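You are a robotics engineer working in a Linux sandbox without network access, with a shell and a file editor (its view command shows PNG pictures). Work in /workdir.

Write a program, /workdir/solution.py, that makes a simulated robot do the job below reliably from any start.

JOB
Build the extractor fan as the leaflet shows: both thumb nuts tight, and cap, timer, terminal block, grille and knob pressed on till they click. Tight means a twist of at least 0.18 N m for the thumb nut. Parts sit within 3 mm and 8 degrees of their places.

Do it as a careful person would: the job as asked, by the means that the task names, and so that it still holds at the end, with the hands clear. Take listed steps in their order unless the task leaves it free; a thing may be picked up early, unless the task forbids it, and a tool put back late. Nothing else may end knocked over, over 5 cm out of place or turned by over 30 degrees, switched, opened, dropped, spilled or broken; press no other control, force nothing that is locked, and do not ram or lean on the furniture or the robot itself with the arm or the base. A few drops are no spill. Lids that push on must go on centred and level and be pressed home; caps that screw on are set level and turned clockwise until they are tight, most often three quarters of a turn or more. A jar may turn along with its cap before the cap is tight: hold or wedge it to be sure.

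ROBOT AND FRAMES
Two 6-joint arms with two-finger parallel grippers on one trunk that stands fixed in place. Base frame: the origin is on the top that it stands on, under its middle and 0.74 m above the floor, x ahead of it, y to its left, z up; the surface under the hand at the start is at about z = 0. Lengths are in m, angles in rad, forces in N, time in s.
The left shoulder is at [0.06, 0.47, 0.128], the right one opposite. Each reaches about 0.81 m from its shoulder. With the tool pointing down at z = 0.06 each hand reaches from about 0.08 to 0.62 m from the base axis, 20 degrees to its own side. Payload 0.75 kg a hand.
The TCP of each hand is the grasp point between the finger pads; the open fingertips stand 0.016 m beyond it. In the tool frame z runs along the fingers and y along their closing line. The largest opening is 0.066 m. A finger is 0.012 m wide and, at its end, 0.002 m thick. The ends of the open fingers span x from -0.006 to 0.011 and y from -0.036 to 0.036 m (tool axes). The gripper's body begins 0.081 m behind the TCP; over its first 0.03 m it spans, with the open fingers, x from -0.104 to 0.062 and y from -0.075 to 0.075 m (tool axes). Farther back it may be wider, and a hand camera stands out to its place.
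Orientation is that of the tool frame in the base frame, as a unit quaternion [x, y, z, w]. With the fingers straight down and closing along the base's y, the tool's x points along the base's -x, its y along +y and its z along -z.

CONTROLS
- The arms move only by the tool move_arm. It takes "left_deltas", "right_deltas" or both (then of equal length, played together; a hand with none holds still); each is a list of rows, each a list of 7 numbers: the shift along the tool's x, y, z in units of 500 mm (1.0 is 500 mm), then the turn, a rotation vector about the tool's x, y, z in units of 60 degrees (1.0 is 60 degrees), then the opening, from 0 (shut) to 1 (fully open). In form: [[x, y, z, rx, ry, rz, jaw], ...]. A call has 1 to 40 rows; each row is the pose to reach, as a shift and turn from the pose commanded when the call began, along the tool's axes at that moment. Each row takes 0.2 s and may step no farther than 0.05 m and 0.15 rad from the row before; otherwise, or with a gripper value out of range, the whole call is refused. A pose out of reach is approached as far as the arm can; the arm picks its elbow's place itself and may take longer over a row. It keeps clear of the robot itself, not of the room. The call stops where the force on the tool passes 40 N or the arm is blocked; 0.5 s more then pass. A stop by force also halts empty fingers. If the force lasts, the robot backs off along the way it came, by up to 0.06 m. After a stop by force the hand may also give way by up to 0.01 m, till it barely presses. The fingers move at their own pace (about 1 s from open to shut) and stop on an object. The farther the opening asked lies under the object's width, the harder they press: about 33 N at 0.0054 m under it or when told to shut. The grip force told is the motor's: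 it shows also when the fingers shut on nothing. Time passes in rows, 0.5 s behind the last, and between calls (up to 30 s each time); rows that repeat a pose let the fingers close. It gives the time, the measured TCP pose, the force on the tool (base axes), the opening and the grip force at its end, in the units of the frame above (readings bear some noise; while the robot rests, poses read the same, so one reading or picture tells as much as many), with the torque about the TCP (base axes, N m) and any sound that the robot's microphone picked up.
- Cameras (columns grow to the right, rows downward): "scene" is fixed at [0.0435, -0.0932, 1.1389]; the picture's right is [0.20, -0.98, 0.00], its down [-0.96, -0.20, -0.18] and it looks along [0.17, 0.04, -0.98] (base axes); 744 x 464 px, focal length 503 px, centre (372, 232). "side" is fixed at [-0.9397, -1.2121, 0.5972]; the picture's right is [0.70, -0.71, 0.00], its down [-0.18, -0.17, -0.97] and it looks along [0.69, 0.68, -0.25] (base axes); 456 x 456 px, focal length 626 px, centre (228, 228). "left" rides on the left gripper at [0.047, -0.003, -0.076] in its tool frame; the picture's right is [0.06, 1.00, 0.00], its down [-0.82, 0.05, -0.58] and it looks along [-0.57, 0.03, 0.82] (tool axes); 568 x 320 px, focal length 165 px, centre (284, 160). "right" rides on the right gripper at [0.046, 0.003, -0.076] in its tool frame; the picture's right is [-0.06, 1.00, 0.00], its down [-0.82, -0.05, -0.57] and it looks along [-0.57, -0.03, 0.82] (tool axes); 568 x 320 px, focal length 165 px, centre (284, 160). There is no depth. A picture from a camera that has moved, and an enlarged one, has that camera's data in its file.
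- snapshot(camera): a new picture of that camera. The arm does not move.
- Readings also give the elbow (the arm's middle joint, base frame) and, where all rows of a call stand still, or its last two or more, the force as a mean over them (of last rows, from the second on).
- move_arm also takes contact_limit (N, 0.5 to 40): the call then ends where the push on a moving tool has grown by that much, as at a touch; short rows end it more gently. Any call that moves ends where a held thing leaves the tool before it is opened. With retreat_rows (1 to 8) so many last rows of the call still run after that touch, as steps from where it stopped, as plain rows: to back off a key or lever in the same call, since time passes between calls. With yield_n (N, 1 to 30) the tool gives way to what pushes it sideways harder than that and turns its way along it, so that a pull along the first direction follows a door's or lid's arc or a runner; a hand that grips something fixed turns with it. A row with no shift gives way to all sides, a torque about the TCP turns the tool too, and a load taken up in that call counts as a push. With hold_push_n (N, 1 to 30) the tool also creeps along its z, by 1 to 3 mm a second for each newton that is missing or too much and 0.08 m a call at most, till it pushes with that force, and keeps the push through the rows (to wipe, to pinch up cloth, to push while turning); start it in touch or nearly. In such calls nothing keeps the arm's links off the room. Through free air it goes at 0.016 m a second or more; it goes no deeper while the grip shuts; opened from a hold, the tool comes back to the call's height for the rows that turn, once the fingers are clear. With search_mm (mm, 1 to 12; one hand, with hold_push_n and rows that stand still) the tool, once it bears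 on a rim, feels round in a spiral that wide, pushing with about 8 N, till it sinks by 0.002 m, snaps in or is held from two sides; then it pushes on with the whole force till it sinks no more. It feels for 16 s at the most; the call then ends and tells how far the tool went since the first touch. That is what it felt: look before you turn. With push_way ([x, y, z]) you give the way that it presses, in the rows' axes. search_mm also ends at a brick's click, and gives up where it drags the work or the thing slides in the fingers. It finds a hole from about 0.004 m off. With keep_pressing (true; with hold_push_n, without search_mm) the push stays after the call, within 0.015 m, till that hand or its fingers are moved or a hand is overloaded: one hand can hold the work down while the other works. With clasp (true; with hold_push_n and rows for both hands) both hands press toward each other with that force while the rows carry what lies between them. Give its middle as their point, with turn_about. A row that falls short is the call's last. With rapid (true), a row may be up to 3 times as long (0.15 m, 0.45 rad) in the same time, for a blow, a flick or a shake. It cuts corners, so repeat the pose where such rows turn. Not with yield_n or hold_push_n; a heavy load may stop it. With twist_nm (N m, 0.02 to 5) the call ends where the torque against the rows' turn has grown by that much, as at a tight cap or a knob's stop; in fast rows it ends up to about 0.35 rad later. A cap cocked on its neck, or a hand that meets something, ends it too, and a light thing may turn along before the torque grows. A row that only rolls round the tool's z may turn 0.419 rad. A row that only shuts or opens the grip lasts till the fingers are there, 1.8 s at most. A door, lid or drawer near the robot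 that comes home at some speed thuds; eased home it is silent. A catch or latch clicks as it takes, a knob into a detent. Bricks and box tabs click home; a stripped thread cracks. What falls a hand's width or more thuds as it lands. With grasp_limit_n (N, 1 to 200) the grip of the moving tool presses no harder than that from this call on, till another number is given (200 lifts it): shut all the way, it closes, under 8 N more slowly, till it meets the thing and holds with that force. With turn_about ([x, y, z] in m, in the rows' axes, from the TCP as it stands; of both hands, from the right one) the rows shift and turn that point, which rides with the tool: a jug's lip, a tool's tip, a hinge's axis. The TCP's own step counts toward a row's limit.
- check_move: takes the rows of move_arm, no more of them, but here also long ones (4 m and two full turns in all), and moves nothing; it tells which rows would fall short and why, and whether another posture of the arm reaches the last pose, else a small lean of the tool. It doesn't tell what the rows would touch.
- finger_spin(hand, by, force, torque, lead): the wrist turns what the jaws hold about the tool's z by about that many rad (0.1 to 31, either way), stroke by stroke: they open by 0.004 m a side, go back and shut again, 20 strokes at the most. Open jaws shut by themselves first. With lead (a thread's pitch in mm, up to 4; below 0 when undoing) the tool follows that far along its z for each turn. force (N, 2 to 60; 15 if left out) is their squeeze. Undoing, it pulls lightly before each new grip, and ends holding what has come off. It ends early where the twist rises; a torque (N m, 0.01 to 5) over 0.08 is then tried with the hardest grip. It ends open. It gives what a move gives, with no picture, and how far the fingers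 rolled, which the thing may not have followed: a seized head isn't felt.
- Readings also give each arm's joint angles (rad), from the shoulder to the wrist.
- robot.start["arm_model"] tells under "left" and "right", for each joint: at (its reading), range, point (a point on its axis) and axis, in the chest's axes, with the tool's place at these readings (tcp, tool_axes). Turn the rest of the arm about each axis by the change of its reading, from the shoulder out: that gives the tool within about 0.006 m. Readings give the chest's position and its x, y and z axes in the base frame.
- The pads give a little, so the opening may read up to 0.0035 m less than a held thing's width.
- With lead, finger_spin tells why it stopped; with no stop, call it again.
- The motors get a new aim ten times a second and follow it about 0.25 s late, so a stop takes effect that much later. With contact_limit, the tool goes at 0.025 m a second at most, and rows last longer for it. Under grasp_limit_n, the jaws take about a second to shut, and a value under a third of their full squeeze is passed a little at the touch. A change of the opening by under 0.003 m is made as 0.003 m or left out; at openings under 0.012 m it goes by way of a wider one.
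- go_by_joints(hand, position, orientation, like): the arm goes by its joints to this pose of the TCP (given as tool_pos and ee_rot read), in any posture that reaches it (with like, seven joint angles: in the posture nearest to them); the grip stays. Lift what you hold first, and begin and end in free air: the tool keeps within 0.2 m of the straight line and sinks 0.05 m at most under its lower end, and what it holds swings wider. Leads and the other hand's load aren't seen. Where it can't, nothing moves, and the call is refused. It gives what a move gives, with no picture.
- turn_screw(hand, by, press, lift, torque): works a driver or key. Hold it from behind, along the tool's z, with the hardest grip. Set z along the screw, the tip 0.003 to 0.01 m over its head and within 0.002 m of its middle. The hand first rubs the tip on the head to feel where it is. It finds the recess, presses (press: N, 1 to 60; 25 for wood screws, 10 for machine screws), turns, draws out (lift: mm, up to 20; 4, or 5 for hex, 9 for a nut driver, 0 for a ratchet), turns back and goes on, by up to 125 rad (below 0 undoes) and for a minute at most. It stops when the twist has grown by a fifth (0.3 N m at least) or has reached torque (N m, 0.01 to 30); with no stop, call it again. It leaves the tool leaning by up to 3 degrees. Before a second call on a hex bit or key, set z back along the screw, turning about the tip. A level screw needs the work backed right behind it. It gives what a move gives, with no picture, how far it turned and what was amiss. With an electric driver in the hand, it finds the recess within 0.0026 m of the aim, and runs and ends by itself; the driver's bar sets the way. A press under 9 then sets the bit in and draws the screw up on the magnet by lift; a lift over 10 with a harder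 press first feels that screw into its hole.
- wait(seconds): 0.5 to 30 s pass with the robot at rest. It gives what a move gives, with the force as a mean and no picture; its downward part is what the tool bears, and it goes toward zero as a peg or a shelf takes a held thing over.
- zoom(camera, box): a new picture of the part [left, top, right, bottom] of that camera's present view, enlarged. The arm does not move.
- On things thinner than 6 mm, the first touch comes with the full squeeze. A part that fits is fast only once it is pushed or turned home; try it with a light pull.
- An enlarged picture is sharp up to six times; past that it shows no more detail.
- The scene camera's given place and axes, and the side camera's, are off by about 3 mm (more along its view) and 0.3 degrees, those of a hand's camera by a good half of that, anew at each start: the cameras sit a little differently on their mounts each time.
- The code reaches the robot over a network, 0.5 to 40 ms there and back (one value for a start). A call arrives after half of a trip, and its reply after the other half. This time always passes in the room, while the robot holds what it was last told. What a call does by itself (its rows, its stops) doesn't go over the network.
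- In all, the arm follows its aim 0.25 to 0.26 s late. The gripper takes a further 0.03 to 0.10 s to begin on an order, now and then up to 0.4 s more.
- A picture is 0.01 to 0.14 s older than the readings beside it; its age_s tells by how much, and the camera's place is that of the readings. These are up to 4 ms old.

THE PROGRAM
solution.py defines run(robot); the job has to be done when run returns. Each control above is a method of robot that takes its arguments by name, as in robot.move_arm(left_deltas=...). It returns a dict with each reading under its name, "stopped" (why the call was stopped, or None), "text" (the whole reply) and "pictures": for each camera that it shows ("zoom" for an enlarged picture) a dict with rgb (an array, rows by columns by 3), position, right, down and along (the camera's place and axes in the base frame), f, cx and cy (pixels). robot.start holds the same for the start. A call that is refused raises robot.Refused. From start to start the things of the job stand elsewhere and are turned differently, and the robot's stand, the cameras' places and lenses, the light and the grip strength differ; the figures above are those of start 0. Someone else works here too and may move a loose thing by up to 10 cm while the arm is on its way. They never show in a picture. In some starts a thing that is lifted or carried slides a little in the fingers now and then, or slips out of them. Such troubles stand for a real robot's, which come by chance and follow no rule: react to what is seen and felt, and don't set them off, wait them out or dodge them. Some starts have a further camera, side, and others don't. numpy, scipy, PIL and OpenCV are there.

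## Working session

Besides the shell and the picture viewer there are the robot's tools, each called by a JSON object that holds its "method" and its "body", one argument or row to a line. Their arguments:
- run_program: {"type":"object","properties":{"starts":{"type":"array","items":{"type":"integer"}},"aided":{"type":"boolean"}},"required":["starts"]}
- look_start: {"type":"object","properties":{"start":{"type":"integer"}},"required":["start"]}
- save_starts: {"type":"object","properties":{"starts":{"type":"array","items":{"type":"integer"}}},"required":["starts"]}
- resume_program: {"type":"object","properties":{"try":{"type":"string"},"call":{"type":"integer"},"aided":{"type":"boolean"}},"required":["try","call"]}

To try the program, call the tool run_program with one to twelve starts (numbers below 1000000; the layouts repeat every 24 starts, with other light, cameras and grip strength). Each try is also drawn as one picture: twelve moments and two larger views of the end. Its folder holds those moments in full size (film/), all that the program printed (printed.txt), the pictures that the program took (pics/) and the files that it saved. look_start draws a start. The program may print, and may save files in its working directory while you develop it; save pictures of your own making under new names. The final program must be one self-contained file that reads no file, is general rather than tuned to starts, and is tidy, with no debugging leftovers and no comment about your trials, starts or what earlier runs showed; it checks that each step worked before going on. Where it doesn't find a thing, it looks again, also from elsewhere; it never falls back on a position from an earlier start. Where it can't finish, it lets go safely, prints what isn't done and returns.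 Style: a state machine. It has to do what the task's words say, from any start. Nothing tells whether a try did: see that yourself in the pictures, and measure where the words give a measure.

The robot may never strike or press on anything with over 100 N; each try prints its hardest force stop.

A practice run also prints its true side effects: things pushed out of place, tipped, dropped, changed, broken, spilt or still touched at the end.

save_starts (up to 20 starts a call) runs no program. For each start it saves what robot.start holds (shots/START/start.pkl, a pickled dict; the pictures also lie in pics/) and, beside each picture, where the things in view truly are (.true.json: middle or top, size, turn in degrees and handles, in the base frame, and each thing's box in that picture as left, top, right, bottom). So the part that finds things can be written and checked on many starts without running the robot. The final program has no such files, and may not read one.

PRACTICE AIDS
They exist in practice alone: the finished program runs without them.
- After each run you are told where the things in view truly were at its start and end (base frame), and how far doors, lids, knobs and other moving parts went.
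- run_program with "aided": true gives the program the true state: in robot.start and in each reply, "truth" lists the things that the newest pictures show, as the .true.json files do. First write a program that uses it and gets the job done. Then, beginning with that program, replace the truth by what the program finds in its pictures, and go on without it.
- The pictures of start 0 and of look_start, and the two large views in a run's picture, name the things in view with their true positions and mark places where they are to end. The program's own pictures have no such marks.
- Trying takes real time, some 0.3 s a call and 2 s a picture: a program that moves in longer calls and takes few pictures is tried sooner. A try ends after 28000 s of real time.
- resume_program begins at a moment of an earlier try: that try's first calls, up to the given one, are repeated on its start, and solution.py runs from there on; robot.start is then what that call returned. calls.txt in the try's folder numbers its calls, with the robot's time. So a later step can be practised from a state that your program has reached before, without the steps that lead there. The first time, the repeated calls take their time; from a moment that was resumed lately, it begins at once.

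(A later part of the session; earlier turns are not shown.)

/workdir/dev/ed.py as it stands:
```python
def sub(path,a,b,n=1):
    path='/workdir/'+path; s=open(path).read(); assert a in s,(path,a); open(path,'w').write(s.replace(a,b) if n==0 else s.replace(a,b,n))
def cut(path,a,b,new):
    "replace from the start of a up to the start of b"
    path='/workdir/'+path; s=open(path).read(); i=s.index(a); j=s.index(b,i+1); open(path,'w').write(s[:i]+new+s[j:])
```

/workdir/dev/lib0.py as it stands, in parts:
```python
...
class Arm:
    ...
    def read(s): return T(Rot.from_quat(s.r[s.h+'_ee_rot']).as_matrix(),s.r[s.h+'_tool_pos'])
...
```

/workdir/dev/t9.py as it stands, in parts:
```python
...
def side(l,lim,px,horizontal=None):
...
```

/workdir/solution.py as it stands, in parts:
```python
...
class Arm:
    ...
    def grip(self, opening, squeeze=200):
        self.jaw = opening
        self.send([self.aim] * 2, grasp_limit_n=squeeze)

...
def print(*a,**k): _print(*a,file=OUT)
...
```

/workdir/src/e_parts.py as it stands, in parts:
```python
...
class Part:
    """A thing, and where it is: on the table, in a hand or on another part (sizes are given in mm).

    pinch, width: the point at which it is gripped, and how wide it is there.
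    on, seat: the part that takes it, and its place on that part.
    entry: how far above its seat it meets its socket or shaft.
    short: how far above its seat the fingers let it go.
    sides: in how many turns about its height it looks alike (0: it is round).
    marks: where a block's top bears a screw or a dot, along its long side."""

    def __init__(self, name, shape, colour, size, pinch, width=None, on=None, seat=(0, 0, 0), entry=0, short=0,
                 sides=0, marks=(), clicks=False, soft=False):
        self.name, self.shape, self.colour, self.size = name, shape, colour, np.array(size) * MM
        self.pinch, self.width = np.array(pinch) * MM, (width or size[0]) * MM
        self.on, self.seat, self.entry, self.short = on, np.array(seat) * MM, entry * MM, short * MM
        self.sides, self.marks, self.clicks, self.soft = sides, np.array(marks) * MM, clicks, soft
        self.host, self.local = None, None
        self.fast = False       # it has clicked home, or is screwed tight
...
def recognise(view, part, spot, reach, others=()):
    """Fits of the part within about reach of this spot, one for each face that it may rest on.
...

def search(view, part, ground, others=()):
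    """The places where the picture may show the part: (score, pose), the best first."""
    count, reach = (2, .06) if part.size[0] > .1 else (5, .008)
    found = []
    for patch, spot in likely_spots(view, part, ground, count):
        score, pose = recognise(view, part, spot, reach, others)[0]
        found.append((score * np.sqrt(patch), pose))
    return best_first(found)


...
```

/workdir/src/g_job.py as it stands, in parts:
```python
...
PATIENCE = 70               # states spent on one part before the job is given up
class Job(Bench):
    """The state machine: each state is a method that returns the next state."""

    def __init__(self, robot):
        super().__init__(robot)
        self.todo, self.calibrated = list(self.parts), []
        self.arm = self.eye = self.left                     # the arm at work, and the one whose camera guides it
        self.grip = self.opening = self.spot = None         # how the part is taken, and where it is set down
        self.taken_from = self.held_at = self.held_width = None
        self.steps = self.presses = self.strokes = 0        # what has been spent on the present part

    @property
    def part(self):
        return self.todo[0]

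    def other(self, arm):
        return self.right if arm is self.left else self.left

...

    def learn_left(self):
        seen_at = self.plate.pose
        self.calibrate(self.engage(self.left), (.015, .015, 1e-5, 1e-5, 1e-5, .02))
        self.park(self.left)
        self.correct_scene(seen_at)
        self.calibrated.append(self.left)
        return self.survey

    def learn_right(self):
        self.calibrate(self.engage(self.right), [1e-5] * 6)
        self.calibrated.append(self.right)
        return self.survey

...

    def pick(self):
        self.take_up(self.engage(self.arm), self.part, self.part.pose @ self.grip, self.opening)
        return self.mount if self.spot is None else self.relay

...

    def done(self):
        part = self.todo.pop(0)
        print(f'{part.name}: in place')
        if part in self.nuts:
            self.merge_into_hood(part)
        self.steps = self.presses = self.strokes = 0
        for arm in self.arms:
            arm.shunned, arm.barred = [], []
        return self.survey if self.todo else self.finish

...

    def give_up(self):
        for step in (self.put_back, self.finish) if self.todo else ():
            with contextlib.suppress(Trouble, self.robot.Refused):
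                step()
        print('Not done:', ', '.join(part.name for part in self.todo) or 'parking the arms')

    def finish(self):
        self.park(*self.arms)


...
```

{"method": "run_program", "body": {
  "starts": [122,123,124,125,126,127,128,129,130,131,132,133],
  "aided": true
}}

```text
start 122: the program ran to its end; ended at 1524 s after 939 calls; force stops 0; side effects: none; picture: runs/050_start122/film.png
truly, at the start (base frame, m): fan back plate middle [0.325, 0.096, 0.04], turned -74.0 degrees; fan motor middle [0.42, 0.28, 0.03], turned -90.0 degrees; impeller middle [0.403, 0.413, 0.014], turned -90.0 degrees; capacitor middle [0.166, 0.307, 0.019], turned -161.0 degrees; fan hood middle [0.4, -0.175, 0.047], turned -90.0 degrees; filter pad middle [0.083, -0.176, 0.009], turned 136.0 degrees; spinner cap middle [0.29, 0.291, 0.011], turned -83.0 degrees; timer module middle [0.34, 0.27, 0.02], turned -90.0 degrees; terminal block middle [0.237, 0.332, 0.012], turned 170.0 degrees; thumb nut middle [0.157, -0.136, 0.008], turned -90.0 degrees; thumb nut middle [0.24, -0.167, 0.012], turned 8.0 degrees; round grille middle [0.28, 0.434, 0.022], turned -52.0 degrees; timer knob middle [0.198, 0.407, 0.007], turned 34.0 degrees; purple face cloth middle [0.347, -0.433, 0.018], its own corners [[0.353, -0.424, 0.003], [0.462, -0.379, 0.003], [0.301, -0.505, 0.003], [0.203, -0.389, 0.004]], 34% lying open; bathroom cleaner spray middle [0.437, -0.722, 0.25], turned -8.0 degrees; sanitiser spray middle [0.308, -0.731, 0.25], turned -5.0 degrees
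truly, at the end (base frame, m): fan back plate middle [0.267, 0.1, 0.04], turned -179.0 degrees; fan motor middle [0.291, 0.101, 0.031], turned -116.0 degrees; impeller middle [0.291, 0.101, 0.039], turned -135.0 degrees; capacitor middle [0.201, 0.101, 0.024], turned -170.0 degrees; fan hood middle [0.267, 0.1, 0.047], turned -179.0 degrees; filter pad middle [0.291, 0.099, 0.075], turned 172.0 degrees; spinner cap middle [0.291, 0.101, 0.055], turned -107.0 degrees; timer module middle [0.202, 0.056, 0.021], turned -179.0 degrees; thumb nut middle [0.184, 0.161, 0.074], turned 155.0 degrees; thumb nut middle [0.35, 0.039, 0.074], turned -18.0 degrees; round grille middle [0.291, 0.1, 0.085], turned -95.0 degrees; timer knob middle [0.216, 0.063, 0.089], turned -40.0 degrees; purple face cloth middle [0.347, -0.433, 0.018], its own corners [[0.353, -0.424, 0.003], [0.462, -0.379, 0.003], [0.301, -0.505, 0.003], [0.203, -0.389, 0.004]], 34% lying open; green parts tray middle [0.345, 0.355, 0.006], turned -90.0 degrees; bathroom cleaner spray middle [0.437, -0.722, 0.25], turned -8.0 degrees; sanitiser spray middle [0.308, -0.731, 0.25], turned -5.0 degrees
truly, parts that move: brown carton back bottom flap turns from 90 (shut) to 0 (open) degrees: 0 at the start, 0 to 0 on the way, 0 at the end
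 left: []

start 123: the program ran to its end; ended at 1629 s after 1014 calls; force stops 0; side effects: none; picture: runs/050_start123/film.png
truly, at the start (base frame, m): fan back plate middle [0.264, 0.093, 0.04], turned -156.0 degrees; fan motor middle [0.414, 0.3, 0.03], turned -94.0 degrees; impeller middle [0.406, 0.434, 0.014], turned -94.0 degrees; capacitor middle [0.168, 0.351, 0.019], turned 52.0 degrees; fan hood middle [0.409, -0.171, 0.047], turned -90.0 degrees; filter pad middle [0.267, -0.236, 0.013], turned -90.0 degrees; spinner cap middle [0.363, 0.354, 0.011], turned -94.0 degrees; timer module middle [0.305, 0.303, 0.017], turned -68.0 degrees; terminal block middle [0.169, 0.284, 0.008], turned -37.0 degrees; thumb nut middle [0.179, -0.072, 0.008], turned -89.0 degrees; thumb nut middle [0.189, -0.149, 0.008], turned -49.0 degrees; round grille middle [0.283, 0.45, 0.022], turned -94.0 degrees; timer knob middle [0.313, 0.362, 0.011], turned -94.0 degrees; purple face cloth middle [0.347, -0.433, 0.018], its own corners [[0.353, -0.424, 0.003], [0.462, -0.379, 0.003], [0.301, -0.505, 0.003], [0.203, -0.389, 0.004]], 34% lying open; bathroom cleaner spray middle [0.437, -0.722, 0.25], turned -8.0 degrees; sanitiser spray middle [0.308, -0.731, 0.25], turned -5.0 degrees
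truly, at the end (base frame, m): fan back plate middle [0.277, 0.099, 0.04], turned -180.0 degrees; fan motor middle [0.301, 0.099, 0.031], turned -120.0 degrees; impeller middle [0.301, 0.099, 0.039], turned -157.0 degrees; capacitor middle [0.211, 0.101, 0.024], turned 8.0 degrees; fan hood middle [0.276, 0.098, 0.047], turned -180.0 degrees; filter pad middle [0.301, 0.099, 0.075], turned -32.0 degrees; timer module middle [0.211, 0.056, 0.021], turned 180.0 degrees; terminal block middle [0.211, 0.132, 0.019], turned 180.0 degrees; thumb nut middle [0.195, 0.161, 0.074], turned 167.0 degrees; thumb nut middle [0.359, 0.037, 0.074], turned 87.0 degrees; round grille middle [0.3, 0.098, 0.085], turned -151.0 degrees; timer knob middle [0.224, 0.062, 0.089], turned -133.0 degrees; purple face cloth middle [0.347, -0.433, 0.018], its own corners [[0.353, -0.424, 0.003], [0.462, -0.379, 0.003], [0.301, -0.505, 0.003], [0.203, -0.389, 0.004]], 34% lying open; green parts tray middle [0.345, 0.38, 0.006], turned -94.0 degrees; bathroom cleaner spray middle [0.437, -0.722, 0.25], turned -8.0 degrees; sanitiser spray middle [0.308, -0.731, 0.25], turned -5.0 degrees
truly, parts that move: brown carton back bottom flap turns from 90 (shut) to 0 (open) degrees: 0 at the start, 0 to 0 on the way, 0 at the end
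 left: []

start 124: the program ran to its end; ended at 1523 s after 945 calls; force stops 0; side effects: none; picture: runs/050_start124/film.png
truly, at the start (base frame, m): fan back plate middle [0.396, 0.079, 0.04], turned 171.0 degrees; fan motor middle [0.421, 0.3, 0.03], turned -89.0 degrees; impeller middle [0.401, 0.433, 0.014], turned -89.0 degrees; capacitor middle [0.176, 0.289, 0.019], turned 118.0 degrees; fan hood middle [0.4, -0.175, 0.047], turned -90.0 degrees; filter pad middle [0.258, -0.24, 0.013], turned -90.0 degrees; spinner cap middle [0.415, 0.359, 0.011], turned -12.0 degrees; timer module middle [0.355, 0.293, 0.017], turned -70.0 degrees; terminal block middle [0.276, 0.278, 0.012], turned -166.0 degrees; thumb nut middle [0.166, -0.197, 0.008], turned -135.0 degrees; thumb nut middle [0.152, -0.09, 0.008], turned 147.0 degrees; round grille middle [0.292, 0.426, 0.022], turned 12.0 degrees; timer knob middle [0.315, 0.353, 0.011], turned -89.0 degrees; purple face cloth middle [0.347, -0.433, 0.018], its own corners [[0.353, -0.424, 0.003], [0.462, -0.379, 0.003], [0.301, -0.505, 0.003], [0.203, -0.389, 0.004]], 34% lying open; bathroom cleaner spray middle [0.437, -0.722, 0.25], turned -8.0 degrees; green parts tray middle [0.344, 0.374, 0.006], turned -89.0 degrees
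truly, at the end (base frame, m): fan back plate middle [0.281, 0.1, 0.04], turned 178.0 degrees; fan motor middle [0.305, 0.099, 0.031], turned -118.0 degrees; impeller middle [0.305, 0.099, 0.039], turned -150.0 degrees; capacitor middle [0.215, 0.104, 0.024], turned 114.0 degrees; fan hood middle [0.281, 0.099, 0.047], turned 178.0 degrees; filter pad middle [0.305, 0.099, 0.075], turned -41.0 degrees; spinner cap middle [0.305, 0.099, 0.055], turned -54.0 degrees; timer module middle [0.214, 0.059, 0.021], turned 179.0 degrees; terminal block middle [0.216, 0.135, 0.019], turned 178.0 degrees; thumb nut middle [0.361, 0.036, 0.074], turned 12.0 degrees; thumb nut middle [0.201, 0.164, 0.074], turned 30.0 degrees; round grille middle [0.305, 0.099, 0.085], turned -34.0 degrees; timer knob middle [0.228, 0.065, 0.089], turned -122.0 degrees; purple face cloth middle [0.347, -0.433, 0.018], its own corners [[0.353, -0.424, 0.003], [0.462, -0.379, 0.003], [0.301, -0.505, 0.003], [0.203, -0.389, 0.004]], 34% lying open; green parts tray middle [0.344, 0.374, 0.006], turned -89.0 degrees; bathroom cleaner spray middle [0.437, -0.722, 0.25], turned -8.0 degrees
thumb nut: the thumb nut is not where it was
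 left: []

start 125: the program ran to its end; ended at 1516 s after 922 calls; force stops 0; side effects: none; picture: runs/050_start125/film.png
truly, at the start (base frame, m): fan back plate middle [0.29, 0.1, 0.04], turned -26.0 degrees; fan motor middle [0.439, 0.29, 0.03], turned -87.0 degrees; impeller middle [0.416, 0.423, 0.014], turned -87.0 degrees; capacitor middle [0.285, 0.274, 0.023], turned -87.0 degrees; fan hood middle [0.4, -0.175, 0.047], turned -90.0 degrees; filter pad middle [0.258, -0.24, 0.013], turned -90.0 degrees; spinner cap middle [0.382, 0.338, 0.011], turned -87.0 degrees; timer module middle [0.36, 0.277, 0.02], turned -87.0 degrees; terminal block middle [0.196, 0.296, 0.008], turned 95.0 degrees; thumb nut middle [0.24, -0.149, 0.012], turned 41.0 degrees; thumb nut middle [0.16, -0.101, 0.008], turned 24.0 degrees; round grille middle [0.292, 0.425, 0.022], turned -87.0 degrees; timer knob middle [0.313, 0.332, 0.011], turned -116.0 degrees; purple face cloth middle [0.347, -0.433, 0.018], its own corners [[0.353, -0.424, 0.003], [0.462, -0.379, 0.003], [0.301, -0.505, 0.003], [0.203, -0.389, 0.004]], 34% lying open; bathroom cleaner spray middle [0.437, -0.722, 0.25], turned -8.0 degrees; sanitiser spray middle [0.308, -0.731, 0.25], turned -5.0 degrees
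truly, at the end (base frame, m): fan back plate middle [0.282, 0.103, 0.04], turned -180.0 degrees; fan motor middle [0.305, 0.103, 0.031], turned -115.0 degrees; impeller middle [0.306, 0.103, 0.039], turned -135.0 degrees; capacitor middle [0.216, 0.104, 0.024], turned -108.0 degrees; fan hood middle [0.281, 0.102, 0.047], turned -180.0 degrees; filter pad middle [0.305, 0.101, 0.075], turned -12.0 degrees; spinner cap middle [0.305, 0.103, 0.055], turned -112.0 degrees; timer module middle [0.216, 0.059, 0.021], turned -180.0 degrees; terminal block middle [0.215, 0.135, 0.019], turned -180.0 degrees; thumb nut middle [0.364, 0.041, 0.074], turned -94.0 degrees; thumb nut middle [0.199, 0.164, 0.074], turned -82.0 degrees; round grille middle [0.305, 0.102, 0.085], turned -135.0 degrees; timer knob middle [0.229, 0.066, 0.089], turned -156.0 degrees; purple face cloth middle [0.347, -0.433, 0.018], its own corners [[0.353, -0.424, 0.003], [0.462, -0.379, 0.003], [0.301, -0.505, 0.003], [0.203, -0.389, 0.004]], 34% lying open; green parts tray middle [0.361, 0.362, 0.006], turned -87.0 degrees; bathroom cleaner spray middle [0.437, -0.722, 0.25], turned -8.0 degrees
 left: []

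start 126: the program ran to its end; ended at 1524 s after 932 calls; force stops 0; side effects: none; picture: runs/050_start126/film.png
truly, at the start (base frame, m): fan back plate middle [0.357, 0.142, 0.04], turned 19.0 degrees; fan motor middle [0.42, 0.33, 0.03], turned -90.0 degrees; impeller middle [0.418, 0.48, 0.014], turned -125.0 degrees; capacitor middle [0.265, 0.32, 0.023], turned -90.0 degrees; fan hood middle [0.408, -0.116, 0.047], turned -87.0 degrees; filter pad middle [0.27, -0.19, 0.013], turned -87.0 degrees; spinner cap middle [0.364, 0.353, 0.011], turned 0.0 degrees; timer module middle [0.313, 0.334, 0.017], turned -18.0 degrees; terminal block middle [0.169, 0.376, 0.008], turned 24.0 degrees; thumb nut middle [0.187, -0.153, 0.008], turned -41.0 degrees; thumb nut middle [0.165, -0.038, 0.008], turned -161.0 degrees; round grille middle [0.279, 0.471, 0.022], turned -90.0 degrees; timer knob middle [0.315, 0.385, 0.011], turned -90.0 degrees; bathroom cleaner spray middle [0.437, -0.672, 0.25], turned -8.0 degrees; purple face cloth middle [0.347, -0.383, 0.018], its own corners [[0.353, -0.374, 0.003], [0.462, -0.329, 0.003], [0.301, -0.455, 0.003], [0.203, -0.339, 0.004]], 34% lying open; sanitiser spray middle [0.308, -0.681, 0.25], turned -5.0 degrees
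truly, at the end (base frame, m): fan back plate middle [0.267, 0.112, 0.04], turned 179.0 degrees; fan motor middle [0.29, 0.112, 0.031], turned -131.0 degrees; impeller middle [0.29, 0.112, 0.039], turned 175.0 degrees; capacitor middle [0.201, 0.116, 0.024], turned -127.0 degrees; fan hood middle [0.266, 0.112, 0.047], turned 179.0 degrees; filter pad middle [0.29, 0.111, 0.075], turned -37.0 degrees; spinner cap middle [0.29, 0.112, 0.055], turned -49.0 degrees; timer module middle [0.2, 0.071, 0.022], turned 179.0 degrees; terminal block middle [0.201, 0.147, 0.019], turned 179.0 degrees; thumb nut middle [0.347, 0.049, 0.074], turned -103.0 degrees; thumb nut middle [0.186, 0.176, 0.074], turned 63.0 degrees; round grille middle [0.29, 0.111, 0.085], turned -152.0 degrees; timer knob middle [0.213, 0.077, 0.089], turned -139.0 degrees; purple face cloth middle [0.347, -0.383, 0.018], its own corners [[0.353, -0.374, 0.003], [0.462, -0.329, 0.003], [0.301, -0.455, 0.003], [0.203, -0.339, 0.004]], 34% lying open; sanitiser spray middle [0.308, -0.681, 0.25], turned -5.0 degrees; bathroom cleaner spray middle [0.437, -0.672, 0.25], turned -8.0 degrees
 left: []

start 127: the program ran to its end; ended at 1565 s after 933 calls; force stops 0; side effects: none; picture: runs/050_start127/film.png
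truly, at the start (base frame, m): fan back plate middle [0.316, 0.084, 0.04], turned 19.0 degrees; fan motor middle [0.42, 0.288, 0.03], turned -96.0 degrees; impeller middle [0.418, 0.423, 0.014], turned -96.0 degrees; capacitor middle [0.177, 0.279, 0.019], turned -172.0 degrees; fan hood middle [0.4, -0.175, 0.047], turned -90.0 degrees; filter pad middle [0.258, -0.248, 0.013], turned -27.0 degrees; spinner cap middle [0.371, 0.344, 0.011], turned -96.0 degrees; timer module middle [0.336, 0.301, 0.017], turned -26.0 degrees; terminal block middle [0.268, 0.278, 0.012], turned 11.0 degrees; thumb nut middle [0.156, -0.122, 0.008], turned 166.0 degrees; thumb nut middle [0.169, -0.068, 0.008], turned 145.0 degrees; round grille middle [0.296, 0.445, 0.022], turned -96.0 degrees; timer knob middle [0.304, 0.369, 0.011], turned 168.0 degrees; purple face cloth middle [0.347, -0.433, 0.018], its own corners [[0.353, -0.424, 0.003], [0.462, -0.379, 0.003], [0.301, -0.505, 0.003], [0.203, -0.389, 0.004]], 34% lying open; bathroom cleaner spray middle [0.437, -0.722, 0.25], turned -8.0 degrees; green parts tray middle [0.354, 0.371, 0.006], turned -96.0 degrees
truly, at the end (base frame, m): fan back plate middle [0.278, 0.103, 0.04], turned -179.0 degrees; fan motor middle [0.301, 0.104, 0.031], turned -121.0 degrees; impeller middle [0.301, 0.104, 0.039], turned -156.0 degrees; capacitor middle [0.211, 0.104, 0.024], turned 178.0 degrees; fan hood middle [0.277, 0.103, 0.047], turned -179.0 degrees; filter pad middle [0.301, 0.104, 0.075], turned 21.0 degrees; timer module middle [0.213, 0.059, 0.021], turned -179.0 degrees; terminal block middle [0.211, 0.135, 0.019], turned -179.0 degrees; thumb nut middle [0.361, 0.043, 0.074], turned 47.0 degrees; thumb nut middle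 [0.194, 0.164, 0.074], turned 89.0 degrees; round grille middle [0.301, 0.103, 0.085], turned -155.0 degrees; timer knob middle [0.226, 0.066, 0.089], turned 109.0 degrees; purple face cloth middle [0.347, -0.433, 0.018], its own corners [[0.353, -0.424, 0.003], [0.462, -0.379, 0.003], [0.301, -0.505, 0.003], [0.203, -0.389, 0.004]], 34% lying open; green parts tray middle [0.354, 0.371, 0.006], turned -96.0 degrees; bathroom cleaner spray middle [0.437, -0.722, 0.25], turned -8.0 degrees; sanitiser spray middle [0.308, -0.731, 0.25], turned -5.0 degrees
 left: []

start 128: the program ran to its end; ended at 1583 s after 964 calls; force stops 0; side effects: none; picture: runs/050_start128/film.png
truly, at the start (base frame, m): fan back plate middle [0.384, 0.124, 0.04], turned 0.0 degrees; fan motor middle [0.425, 0.335, 0.03], turned -89.0 degrees; impeller middle [0.406, 0.467, 0.014], turned -89.0 degrees; capacitor middle [0.18, 0.315, 0.019], turned -164.0 degrees; fan hood middle [0.409, -0.132, 0.047], turned -90.0 degrees; filter pad middle [0.267, -0.197, 0.013], turned -90.0 degrees; spinner cap middle [0.369, 0.384, 0.011], turned -89.0 degrees; timer module middle [0.345, 0.323, 0.02], turned -89.0 degrees; terminal block middle [0.244, 0.378, 0.012], turned 24.0 degrees; thumb nut middle [0.184, -0.084, 0.008], turned -37.0 degrees; thumb nut middle [0.253, -0.061, 0.012], turned -141.0 degrees; round grille middle [0.282, 0.473, 0.022], turned -89.0 degrees; timer knob middle [0.319, 0.388, 0.011], turned -89.0 degrees; bathroom cleaner spray middle [0.437, -0.672, 0.25], turned -8.0 degrees; purple face cloth middle [0.347, -0.383, 0.018], its own corners [[0.353, -0.374, 0.003], [0.462, -0.329, 0.003], [0.301, -0.455, 0.003], [0.203, -0.339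, 0.004]], 34% lying open; sanitiser spray middle [0.308, -0.681, 0.25], turned -5.0 degrees
truly, at the end (base frame, m): fan back plate middle [0.271, 0.107, 0.04], turned -178.0 degrees; fan motor middle [0.295, 0.108, 0.031], turned -136.0 degrees; impeller middle [0.295, 0.108, 0.039], turned -147.0 degrees; capacitor middle [0.205, 0.107, 0.024], turned 171.0 degrees; fan hood middle [0.271, 0.107, 0.047], turned -178.0 degrees; filter pad middle [0.294, 0.108, 0.075], turned -29.0 degrees; spinner cap middle [0.295, 0.108, 0.055], turned -122.0 degrees; timer module middle [0.207, 0.062, 0.021], turned -177.0 degrees; terminal block middle [0.204, 0.138, 0.019], turned -178.0 degrees; thumb nut middle [0.187, 0.166, 0.074], turned -131.0 degrees; thumb nut middle [0.355, 0.048, 0.074], turned 131.0 degrees; round grille middle [0.295, 0.108, 0.085], turned -148.0 degrees; timer knob middle [0.22, 0.069, 0.089], turned -135.0 degrees; purple face cloth middle [0.347, -0.383, 0.018], its own corners [[0.353, -0.374, 0.003], [0.462, -0.329, 0.003], [0.301, -0.455, 0.003], [0.203, -0.339, 0.004]], 34% lying open; bathroom cleaner spray middle [0.437, -0.672, 0.25], turned -8.0 degrees; sanitiser spray middle [0.308, -0.681, 0.25], turned -5.0 degrees
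 left: []

start 129: the program ran to its end; ended at 1577 s after 953 calls; force stops 0; side effects: none; picture: runs/050_start129/film.png
truly, at the start (base frame, m): fan back plate middle [0.383, 0.076, 0.04], turned 10.0 degrees; fan motor middle [0.42, 0.28, 0.03], turned -90.0 degrees; impeller middle [0.403, 0.413, 0.014], turned -90.0 degrees; capacitor middle [0.174, 0.319, 0.019], turned 111.0 degrees; fan hood middle [0.401, -0.186, 0.047], turned -95.0 degrees; filter pad middle [0.254, -0.238, 0.013], turned -95.0 degrees; spinner cap middle [0.435, 0.332, 0.011], turned 126.0 degrees; timer module middle [0.325, 0.322, 0.017], turned -62.0 degrees; terminal block middle [0.279, 0.329, 0.012], turned 56.0 degrees; thumb nut middle [0.269, -0.089, 0.012], turned -95.0 degrees; thumb nut middle [0.191, -0.164, 0.008], turned 121.0 degrees; round grille middle [0.279, 0.421, 0.022], turned -90.0 degrees; timer knob middle [0.195, 0.402, 0.007], turned -105.0 degrees; purple face cloth middle [0.347, -0.433, 0.018], its own corners [[0.353, -0.424, 0.003], [0.462, -0.379, 0.003], [0.301, -0.505, 0.003], [0.203, -0.389, 0.004]], 34% lying open; bathroom cleaner spray middle [0.437, -0.722, 0.25], turned -8.0 degrees; sanitiser spray middle [0.308, -0.731, 0.25], turned -5.0 degrees
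truly, at the end (base frame, m): fan back plate middle [0.27, 0.096, 0.04], turned 179.0 degrees; fan motor middle [0.294, 0.096, 0.031], turned -116.0 degrees; impeller middle [0.294, 0.097, 0.039], turned -135.0 degrees; capacitor middle [0.204, 0.099, 0.024], turned 95.0 degrees; fan hood middle [0.269, 0.095, 0.047], turned 179.0 degrees; filter pad middle [0.293, 0.095, 0.075], turned -68.0 degrees; spinner cap middle [0.294, 0.096, 0.055], turned 81.0 degrees; timer module middle [0.204, 0.054, 0.021], turned 179.0 degrees; terminal block middle [0.205, 0.13, 0.019], turned 179.0 degrees; thumb nut middle [0.189, 0.159, 0.074], turned 176.0 degrees; thumb nut middle [0.351, 0.033, 0.074], turned 126.0 degrees; round grille middle [0.293, 0.095, 0.085], turned -125.0 degrees; timer knob middle [0.217, 0.06, 0.089], turned -179.0 degrees; purple face cloth middle [0.347, -0.433, 0.018], its own corners [[0.353, -0.424, 0.003], [0.462, -0.379, 0.003], [0.301, -0.505, 0.003], [0.203, -0.389, 0.004]], 34% lying open; green parts tray middle [0.345, 0.355, 0.006], turned -90.0 degrees; sanitiser spray middle [0.308, -0.731, 0.25], turned -5.0 degrees
 left: []

start 130: the program ran to its end; ended at 1449 s after 883 calls; force stops 0; side effects: none; picture: runs/050_start130/film.png
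truly, at the start (base frame, m): fan back plate middle [0.269, 0.092, 0.04], turned -101.0 degrees; fan motor middle [0.421, 0.284, 0.03], turned -95.0 degrees; impeller middle [0.421, 0.434, 0.014], turned 77.0 degrees; capacitor middle [0.172, 0.326, 0.019], turned -65.0 degrees; fan hood middle [0.4, -0.175, 0.047], turned -90.0 degrees; filter pad middle [0.258, -0.24, 0.013], turned -90.0 degrees; spinner cap middle [0.371, 0.339, 0.011], turned -95.0 degrees; timer module middle [0.341, 0.281, 0.02], turned -95.0 degrees; terminal block middle [0.177, 0.367, 0.008], turned 1.0 degrees; thumb nut middle [0.162, -0.066, 0.008], turned -1.0 degrees; thumb nut middle [0.178, -0.213, 0.008], turned 178.0 degrees; round grille middle [0.294, 0.437, 0.022], turned -95.0 degrees; timer knob middle [0.322, 0.348, 0.011], turned -95.0 degrees; purple face cloth middle [0.347, -0.433, 0.018], its own corners [[0.353, -0.424, 0.003], [0.462, -0.379, 0.003], [0.301, -0.505, 0.003], [0.203, -0.389, 0.004]], 34% lying open; bathroom cleaner spray middle [0.437, -0.722, 0.25], turned -8.0 degrees; sanitiser spray middle [0.308, -0.731, 0.25], turned -5.0 degrees
truly, at the end (base frame, m): fan back plate middle [0.28, 0.098, 0.04], turned 179.0 degrees; fan motor middle [0.303, 0.097, 0.031], turned -124.0 degrees; impeller middle [0.303, 0.097, 0.039], turned 16.0 degrees; capacitor middle [0.214, 0.102, 0.024], turned -80.0 degrees; fan hood middle [0.279, 0.097, 0.047], turned 178.0 degrees; filter pad middle [0.302, 0.096, 0.075], turned -56.0 degrees; spinner cap middle [0.303, 0.097, 0.055], turned -126.0 degrees; timer module middle [0.213, 0.056, 0.021], turned 178.0 degrees; terminal block middle [0.214, 0.132, 0.019], turned 178.0 degrees; thumb nut middle [0.199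, 0.162, 0.074], turned -112.0 degrees; thumb nut middle [0.36, 0.034, 0.074], turned 118.0 degrees; round grille middle [0.303, 0.096, 0.085], turned -142.0 degrees; timer knob middle [0.226, 0.063, 0.089], turned -141.0 degrees; purple face cloth middle [0.347, -0.433, 0.018], its own corners [[0.353, -0.424, 0.003], [0.462, -0.379, 0.003], [0.301, -0.505, 0.003], [0.203, -0.389, 0.004]], 34% lying open; green parts tray middle [0.354, 0.365, 0.006], turned -95.0 degrees; bathroom cleaner spray middle [0.437, -0.722, 0.25], turned -8.0 degrees
 left: []

start 131: the program ran to its end; ended at 1598 s after 987 calls; force stops 0; side effects: none; picture: runs/050_start131/film.png
truly, at the start (base frame, m): fan back plate middle [0.277, 0.097, 0.04], turned 152.0 degrees; fan motor middle [0.432, 0.306, 0.03], turned 129.0 degrees; impeller middle [0.414, 0.419, 0.014], turned -86.0 degrees; capacitor middle [0.172, 0.343, 0.019], turned 73.0 degrees; fan hood middle [0.408, -0.182, 0.047], turned -92.0 degrees; filter pad middle [0.263, -0.242, 0.013], turned -92.0 degrees; spinner cap middle [0.396, 0.249, 0.011], turned -22.0 degrees; timer module middle [0.34, 0.27, 0.02], turned -90.0 degrees; terminal block middle [0.175, 0.292, 0.008], turned -167.0 degrees; thumb nut middle [0.16, -0.098, 0.008], turned -164.0 degrees; thumb nut middle [0.241, -0.14, 0.012], turned 136.0 degrees; round grille middle [0.279, 0.421, 0.022], turned -90.0 degrees; timer knob middle [0.323, 0.328, 0.011], turned 85.0 degrees; purple face cloth middle [0.347, -0.433, 0.018], its own corners [[0.353, -0.424, 0.003], [0.462, -0.379, 0.003], [0.301, -0.505, 0.003], [0.203, -0.389, 0.004]], 34% lying open; bathroom cleaner spray middle [0.437, -0.722, 0.25], turned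 -8.0 degrees; green parts tray middle [0.345, 0.355, 0.006], turned -90.0 degrees
truly, at the end (base frame, m): fan back plate middle [0.27, 0.099, 0.04], turned -180.0 degrees; fan motor middle [0.294, 0.1, 0.031], turned 95.0 degrees; impeller middle [0.294, 0.099, 0.039], turned -120.0 degrees; capacitor middle [0.204, 0.101, 0.024], turned 43.0 degrees; fan hood middle [0.27, 0.099, 0.047], turned -180.0 degrees; filter pad middle [0.294, 0.099, 0.075], turned -50.0 degrees; spinner cap middle [0.294, 0.1, 0.055], turned -2.0 degrees; timer module middle [0.205, 0.056, 0.021], turned -180.0 degrees; terminal block middle [0.204, 0.132, 0.019], turned -179.0 degrees; thumb nut middle [0.188, 0.161, 0.074], turned 123.0 degrees; thumb nut middle [0.353, 0.038, 0.074], turned 70.0 degrees; round grille middle [0.294, 0.099, 0.085], turned -137.0 degrees; timer knob middle [0.218, 0.062, 0.089], turned 40.0 degrees; purple face cloth middle [0.347, -0.433, 0.018], its own corners [[0.353, -0.424, 0.003], [0.462, -0.379, 0.003], [0.301, -0.505, 0.003], [0.203, -0.389, 0.004]], 34% lying open; green parts tray middle [0.345, 0.355, 0.006], turned -90.0 degrees; bathroom cleaner spray middle [0.437, -0.722, 0.25], turned -8.0 degrees
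 left: []

start 132: the program ran to its end; ended at 1585 s after 972 calls; force stops 0; side effects: none; picture: runs/050_start132/film.png
truly, at the start (base frame, m): fan back plate middle [0.402, 0.086, 0.04], turned -88.0 degrees; fan motor middle [0.416, 0.322, 0.03], turned 89.0 degrees; impeller middle [0.403, 0.428, 0.014], turned -89.0 degrees; capacitor middle [0.282, 0.351, 0.023], turned -87.0 degrees; fan hood middle [0.4, -0.175, 0.047], turned -90.0 degrees; filter pad middle [0.258, -0.24, 0.013], turned -90.0 degrees; spinner cap middle [0.365, 0.33, 0.011], turned -90.0 degrees; timer module middle [0.318, 0.259, 0.017], turned -64.0 degrees; terminal block middle [0.196, 0.357, 0.008], turned 77.0 degrees; thumb nut middle [0.167, -0.093, 0.008], turned -117.0 degrees; thumb nut middle [0.162, -0.206, 0.008], turned 20.0 degrees; round grille middle [0.279, 0.421, 0.022], turned -90.0 degrees; timer knob middle [0.188, 0.491, 0.007], turned 106.0 degrees; purple face cloth middle [0.347, -0.433, 0.018], its own corners [[0.353, -0.424, 0.003], [0.462, -0.379, 0.003], [0.301, -0.505, 0.003], [0.203, -0.389, 0.004]], 34% lying open; bathroom cleaner spray middle [0.437, -0.722, 0.25], turned -8.0 degrees; sanitiser spray middle [0.308, -0.731, 0.25], turned -5.0 degrees
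truly, at the end (base frame, m): fan back plate middle [0.282, 0.099, 0.04], turned 179.0 degrees; fan motor middle [0.306, 0.099, 0.031], turned 55.0 degrees; impeller middle [0.306, 0.1, 0.039], turned -131.0 degrees; capacitor middle [0.216, 0.103, 0.024], turned -131.0 degrees; fan hood middle [0.281, 0.099, 0.047], turned 179.0 degrees; filter pad middle [0.305, 0.098, 0.075], turned -17.0 degrees; spinner cap middle [0.306, 0.099, 0.055], turned -126.0 degrees; timer module middle [0.215, 0.058, 0.021], turned -1.0 degrees; terminal block middle [0.217, 0.134, 0.019], turned 179.0 degrees; thumb nut middle [0.201, 0.163, 0.074], turned 73.0 degrees; thumb nut middle [0.362, 0.036, 0.074], turned -145.0 degrees; round grille middle [0.305, 0.098, 0.085], turned -135.0 degrees; timer knob middle [0.228, 0.064, 0.089], turned 18.0 degrees; purple face cloth middle [0.347, -0.433, 0.018], its own corners [[0.353, -0.424, 0.003], [0.462, -0.379, 0.003], [0.301, -0.505, 0.003], [0.203, -0.389, 0.004]], 34% lying open; green parts tray middle [0.345, 0.355, 0.006], turned -90.0 degrees; bathroom cleaner spray middle [0.437, -0.722, 0.25], turned -8.0 degrees
 left: []

start 133: the program ran to its end; ended at 1756 s after 1089 calls; force stops 0; side effects: none; picture: runs/050_start133/film.png
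truly, at the start (base frame, m): fan back plate middle [0.376, 0.084, 0.04], turned 23.0 degrees; fan motor middle [0.42, 0.28, 0.03], turned -90.0 degrees; impeller middle [0.403, 0.413, 0.014], turned -90.0 degrees; capacitor middle [0.271, 0.321, 0.023], turned -178.0 degrees; fan hood middle [0.4, -0.175, 0.047], turned -90.0 degrees; filter pad middle [0.258, -0.24, 0.013], turned -90.0 degrees; spinner cap middle [0.351, 0.244, 0.011], turned -81.0 degrees; timer module middle [0.43, 0.332, 0.017], turned -10.0 degrees; terminal block middle [0.203, 0.331, 0.008], turned -111.0 degrees; thumb nut middle [0.165, -0.214, 0.008], turned 54.0 degrees; thumb nut middle [0.272, -0.106, 0.012], turned 14.0 degrees; round grille middle [0.279, 0.421, 0.022], turned -90.0 degrees; timer knob middle [0.315, 0.335, 0.011], turned -90.0 degrees; purple face cloth middle [0.347, -0.433, 0.018], its own corners [[0.353, -0.424, 0.003], [0.462, -0.379, 0.003], [0.301, -0.505, 0.003], [0.203, -0.389, 0.004]], 34% lying open; bathroom cleaner spray middle [0.437, -0.722, 0.25], turned -8.0 degrees; green parts tray middle [0.345, 0.355, 0.006], turned -90.0 degrees
truly, at the end (base frame, m): fan back plate middle [0.277, 0.098, 0.04], turned 178.0 degrees; fan motor middle [0.301, 0.098, 0.031], turned -50.0 degrees; impeller middle [0.301, 0.098, 0.039], turned -137.0 degrees; capacitor middle [0.212, 0.103, 0.024], turned 156.0 degrees; fan hood middle [0.277, 0.098, 0.047], turned 178.0 degrees; filter pad middle [0.301, 0.096, 0.075], turned -33.0 degrees; timer module middle [0.21, 0.058, 0.021], turned -2.0 degrees; terminal block middle [0.213, 0.134, 0.019], turned 178.0 degrees; thumb nut middle [0.198, 0.163, 0.074], turned -91.0 degrees; thumb nut middle [0.357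, 0.034, 0.074], turned -57.0 degrees; round grille middle [0.301, 0.097, 0.085], turned -134.0 degrees; timer knob middle [0.223, 0.064, 0.089], turned -126.0 degrees; purple face cloth middle [0.347, -0.433, 0.018], its own corners [[0.353, -0.424, 0.003], [0.462, -0.379, 0.003], [0.301, -0.505, 0.003], [0.203, -0.389, 0.004]], 34% lying open; green parts tray middle [0.345, 0.355, 0.006], turned -90.0 degrees; bathroom cleaner spray middle [0.437, -0.722, 0.25], turned -8.0 degrees; sanitiser spray middle [0.308, -0.731, 0.25], turned -5.0 degrees
truly, parts that move: brown carton back bottom flap turns from 90 (shut) to 0 (open) degrees: 0 at the start, 0 to 0 on the way, 0 at the end
motor: it does not go in
 left: []
```

```bash
cd /workdir; sed -n '/pick motor/,/survey impeller/p' runs/050_start133/trace.txt | grep -v "see .* back plate" | cut -c1-150; for d in runs/050_*; do echo -n "$d: $(grep '\] mount' $d/trace.txt | awk '{print $3}' | sort | uniq -c | awk '$1>1 && !($2=="thumb" && $1==2){print $2,$1}' | tr '\n' ' ') snaps $(grep -c "heard: snap" $d/trace.txt); "; done
```

```text
[70] pick motor t=153
    see 25 motor 0.86 [ 0.1  0.1 -1.2 -0.  -0.   0. ]
    settle 0.3 1.8 [-0.7  1.7 -2.1  0.1 -0.1 -0.1]
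    settle 1.1 0.9 [-0.5 -0.7  0.8  0.  -0.1 -0.1]
    grip 0.0409 31.9
    load 26 motor 0.66 (0.72) [ 0.3 -0.6 -0.5 -0.1 -0.2  0. ]
[80] mount motor t=165
    load 27 motor 0.74 (0.73) [ 0.1  0.   1.5  0.  -0.1 -0. ]
    load 30 motor 0.75 (0.76) [ 0.1  0.1 -1.5 -0.   0.   0. ]
    settle 1.3 1.1 1.2 0.7 [-0.6  0.4 -0.9  0.2  0.1 -0.4]
    push 5.1 2 [ 0.5 -0.4 -3.3 -0.2 -0.1 -0.1] [ 0.  -0.   5.4] [-1.1, 1.0, 12.9]
    load 32 motor 0.74 (0.79) [ 1.6  0.  -2.3  0.1 -0.  -0. ]
    settle 0.9 0.7 0.7 0.7 [-0.6  0.2 -0.6 -0.   0.   0.4]
    push 5.4 2 [ 0.1  0.6 -0.8 -0.2 -0.   0. ] [-0.5  0.7  8.2] [-2.5, 3.4, 13.9]
    load 34 motor 0.73 (0.80) [ 0.4  0.2 -0.7  0.1  0.  -0. ]
    settle 2.2 1.3 0.4 [-0.3  0.3 -0.1  0.   0.2 -0.1]
    push 5.9 2 [-0.7  0.5 -1.4 -0.2 -0.3 -0.1] [-0.9  1.6  8.1] [-0.3, 2.1, 16.9]
    load 36 motor 0.73 (0.81) [-0.9 -0.2  0.7 -0.1 -0.1 -0. ]
    settle 1.9 0.7 1.7 0.9 [ 0.7 -0.5 -0.8 -0.2 -0.1  0.4]
    push 5.2 2 [-0.2  0.  -0.5 -0.  -0.3 -0.1] [ 0.6 -0.6  8.3] [0.6, -1.8, 12.5]
    load 38 motor 0.68 (0.79) [-0.2 -0.   0.1  0.  -0.1 -0. ]
    settle 1.2 0.3 [-0.2  0.2  0.8 -0.2 -0.1  0.2]
    push 6.8 2 [-0.7  0.  -3.  -0.4 -0.3 -0.1] [ 0.  -0.1  7.3] [1.6, -2.4, 13.4]
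    load 40 motor 0.67 (0.81) [-0.1  0.  -0.   0.  -0.2  0. ]
    settle 1.0 0.6 1.0 0.5 [ 0.1 -0.5  0.3  0.  -0.1  0.1]
    push 6.3 2 [ 0.5  0.9 -2.6 -0.1 -0.1 -0.3] [-0.   0.4  7.2] [0.0, -1.1, 13.3]
    load 42 motor 0.69 (0.78) [ 0.2  0.3  0.3 -0.  -0.1 -0. ]
    settle 0.9 0.9 0.7 [-0.6  0.3 -0.7 -0.   0.1 -0.2]
    push 5.3 2 [ 0.8 -0.  -1.1 -0.2  0.1  0. ] [ 0.2 -0.6  7.8] [-2.8, 4.8, 9.6]
    load 44 motor 0.77 (0.81) [-0.5 -0.3 -1.3 -0.  -0.1  0. ]
    settle 2.1 1.8 1.4 0.9 [-0.1 -0.9 -0.4 -0.1  0.   0.4]
    push 5.6 2 [ 0.7  0.2 -0.5 -0.2 -0.1  0.1] [ 0.6 -0.9  8.6] [-1.2, 2.2, 12.5]
motor: it does not go in
[147] recover motor t=234
    load 45 motor 0.84 (0.92) [-0.7 -0.1  2.2 -0.1 -8.3 -0.3]
    settle 1.4 0.6 [-0.1 -0.6 -0.7 -0.3  0.3  0.2]
    push 1.3 1.5 [ 0.1  0.3 -0.5  0.1 -0.1  0.1] [119.1 183.5  -1.1] [2.3, -1.2, 7.7]
[158] survey motor t=251
    stock 46 []
[160] inspect motor t=255
    rec 47 motor 1 [('0.90', 'c0.88', [0.0, -0.0, 1.0]), ('0.31', 'c0.87', [0.0, 1.0, -0.0])] [0.1 0.3 1.3]
[162] plan motor t=259
[162] pick motor t=259
    see 48 motor 0.86 [-0.2 -0.  -1.3 -0.  -0.   0. ]
    settle 1.0 1.1 [-0.9  0.6  0.7  0.1  0.1  0. ]
    settle 1.1 1.8 1.2 [ 0.8 -0.9 -0.1 -0.   0.  -0.1]
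    grip 0.0409 32.0
    load 49 motor 0.63 (0.71) [-1.   0.4  1.4  0.1  0.2  0. ]
[173] mount motor t=275
    load 50 motor 0.58 (0.78) [ 0.5 -0.3 -0.7 -0.  -0.1  0. ]
    load 53 motor 0.71 (0.79) [ 0.3 -0.4 -0.8  0.1 -0.1 -0. ]
    settle 0.6 0.6 0.5 [ 0.2  0.4  0.1  0.2  0.2 -0. ]
    push 6.1 2 [-0.6 -0.  -8.3 -0.2 -0.2 -0.2] [-0.3  0.4  1.4] [2.3, -3.0, 1.6]
    push 1.4 2 [ 0.   0.2 -1.3 -0.  -0.1  0.1] [-0.3  0.6  0.1] [-3.1, 5.0, 2.9]
[187] check motor t=293
    see 55 motor 0.88 [-0.1 -0.3 -0.3 -0.   0.3 -0. ]
motor: in place
[189] survey impeller t=293
runs/050_start122:  snaps 5; runs/050_start123:  snaps 5; runs/050_start124:  snaps 5; runs/050_start125:  snaps 5; runs/050_start126:  snaps 5; runs/050_start127:  snaps 5; runs/050_start128:  snaps 5; runs/050_start129: filter 2  snaps 5; runs/050_start130:  snaps 5; runs/050_start131:  snaps 5; runs/050_start132:  snaps 5; runs/050_start133: filter 2 motor 2  snaps 5; 
```

```bash
cd /workdir; cat src/[a-z]_*.py > solution.py; python - <<'E'
import ast,re,collections
s=open('solution.py').read(); t=ast.parse(s)
print('lines',s.count('\n'),'max len',max(map(len,s.split('\n'))))
names=set()
for n in ast.walk(t):
    if isinstance(n,(ast.FunctionDef,ast.ClassDef)): names.add(n.name)
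    if isinstance(n,ast.Attribute) and isinstance(n.ctx,ast.Store): names.add(n.attr)
    if isinstance(n,ast.Name) and isinstance(n.ctx,ast.Store) and n.id.isupper(): names.add(n.id)
loads=collections.Counter()
for n in ast.walk(t):
    if isinstance(n,ast.Name) and isinstance(n.ctx,ast.Load): loads[n.id]+=1
    if isinstance(n,ast.Attribute) and isinstance(n.ctx,ast.Load): loads[n.attr]+=1
print('unused',[n for n in names if not loads[n]])
for f in ast.walk(t):
    if isinstance(f,ast.FunctionDef):
        st={n.id for n in ast.walk(f) if isinstance(n,ast.Name) and isinstance(n.ctx,ast.Store)}|{a.arg for a in f.args.args}
        ld={n.id for n in ast.walk(f) if isinstance(n,ast.Name) and isinstance(n.ctx,ast.Load)}
        u=st-ld-{'_','self'}
        if u: print(f.name,u)
print(re.findall(r'.*(?:truth|open\(|pickle|debug|trial|start \d|TODO|print\().*',s))
print([i for i,l in enumerate(s.split('\n'),1) if l!=l.rstrip()], re.findall(r'\n{4,}',s))
E
python -c "import solution"; grep -n "^# -----" solution.py; grep -n -B3 "^# -----" solution.py | head -50
```

```text
lines 1944 max len 120
unused ['__len__']
['    def footprint(self, margin):', '                    and self.crowding(apply(pose, plate.footprint(.01) + .009 * UP), plate) == 0):', '                print(f\'{self.part.name if self.todo else "parking"}: {trouble}\')', '        swept = np.vstack([apply(pose, plate.footprint(.003)) for pose in way])', "        print(f'{part.name}: in place')", "        print('Not done:', ', '.join(part.name for part in self.todo) or 'parking the arms')"]
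[] ['\n\n\n\n\n']
20:# ---------------------------------------------------------------- poses
84:# ---------------------------------------------------------------- fitting shapes to pictures
427:# ---------------------------------------------------------------- the parts (sizes in mm)
526:# ---------------------------------------------------------------- the arms
871:# ---------------------------------------------------------------- what is known of the things
1006:# ---------------------------------------------------------------- finding things
1101:# ---------------------------------------------------------------- the bench: seeing and planning
1479:# ---------------------------------------------------------------- the job
17-UP = np.array([0., 0., 1.])
18-
19-
20:# ---------------------------------------------------------------- poses
--
81-    return frame(turn_z(yaw) @ turn_y(np.pi - lean), origin)
82-
83-
84:# ---------------------------------------------------------------- fitting shapes to pictures
--
424-    return frame(swing, eye - swing @ eye) @ pose
425-
426-
427:# ---------------------------------------------------------------- the parts (sizes in mm)
--
523-    return shape
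524-
525-
526:# ---------------------------------------------------------------- the arms
--
868-    return View(robot.snapshot(camera=camera)['pictures'][camera])
869-
870-
871:# ---------------------------------------------------------------- what is known of the things
--
1003-    return part
1004-
1005-
1006:# ---------------------------------------------------------------- finding things
--
1098-
1099-
1100-
1101:# ---------------------------------------------------------------- the bench: seeing and planning
--
1476-                     if cost < np.inf and self.leads_on(part, pose)), None)
1477-
1478-
1479:# ---------------------------------------------------------------- the job
```

```bash
cd /workdir; python - <<'E'
import sys; sys.path[:0]=['dev']
from ed import sub,cut
s=open('src/e_parts.py').read().rstrip('\n')+'\n'; open('src/e_parts.py','w').write(s)
sub('src/e_parts.py','def search(view, part, ground, others=()):','def search(view, part, ground):')
sub('src/e_parts.py','score, pose = recognise(view, part, spot, reach, others)[0]','score, pose = recognise(view, part, spot, reach)[0]')
sub('src/e_parts.py','''    marks: where a block's top bears a screw or a dot, along its long side."""''','''    marks: where a block's top bears a screw or a dot, along its long side.
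    clicks, soft: whether it is pressed on till it clicks, and whether it squashes in a grip."""''')
sub('src/g_job.py','''    """The state machine: each state is a method that returns the next state."""
''','''    """The state machine: each state is a method that returns the next state.

    To begin:     survey > learn_left > survey > place_plate > done > survey > learn_right
    Each part:    survey (> sweep) > inspect (> find_top) > plan > pick > mount > check > done
    A detour:     pick > relay > inspect
    From check:   press > check, or steady > tighten > check, or plan to take the part anew
    On Trouble:   recover > survey, and give_up once PATIENCE is spent
    To end:       done > finish"""
''')
sub('src/g_job.py','''    def learn_left(self):
''','''    def learn_left(self):
        """Calibrate the left arm, and with it the back plate's place and the scene camera."""
''')
sub('src/g_job.py','''    def learn_right(self):
''','''    def learn_right(self):
        """Calibrate the right arm on the back plate, whose place is known by now."""
''')
sub('src/g_job.py','''    def pick(self):
''','''    def pick(self):
        """Take the part as planned."""
''')
sub('src/g_job.py','''    def done(self):
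''','''    def done(self):
        """Go on to the next part."""
''')
sub('src/g_job.py','''    def give_up(self):
''','''    def give_up(self):
        """Put down what is held, clear the hands, and tell what is left."""
''')
sub('src/g_job.py','''    def finish(self):
''','''    def finish(self):
        """Take the hands clear."""
''')
E
grep -n "search(" src/*.py dev/trace.py; cat src/[a-z]_*.py > solution.py; python -c "
import solution,re; s=open('solution.py').read(); print(max(map(len,s.split('\n'))), re.findall(r'\n{4,}',s), s.count('\n'))"; cp solution.py dev/final1.txt; md5sum solution.py
```

```text
src/e_parts.py:216:def search(view, part, ground):
src/f_bench.py:133:        for score, pose in search(view, face, ground):
120 [] 1956
7fd385f83fdd5a44dfb6c24cec487fad  solution.py
```

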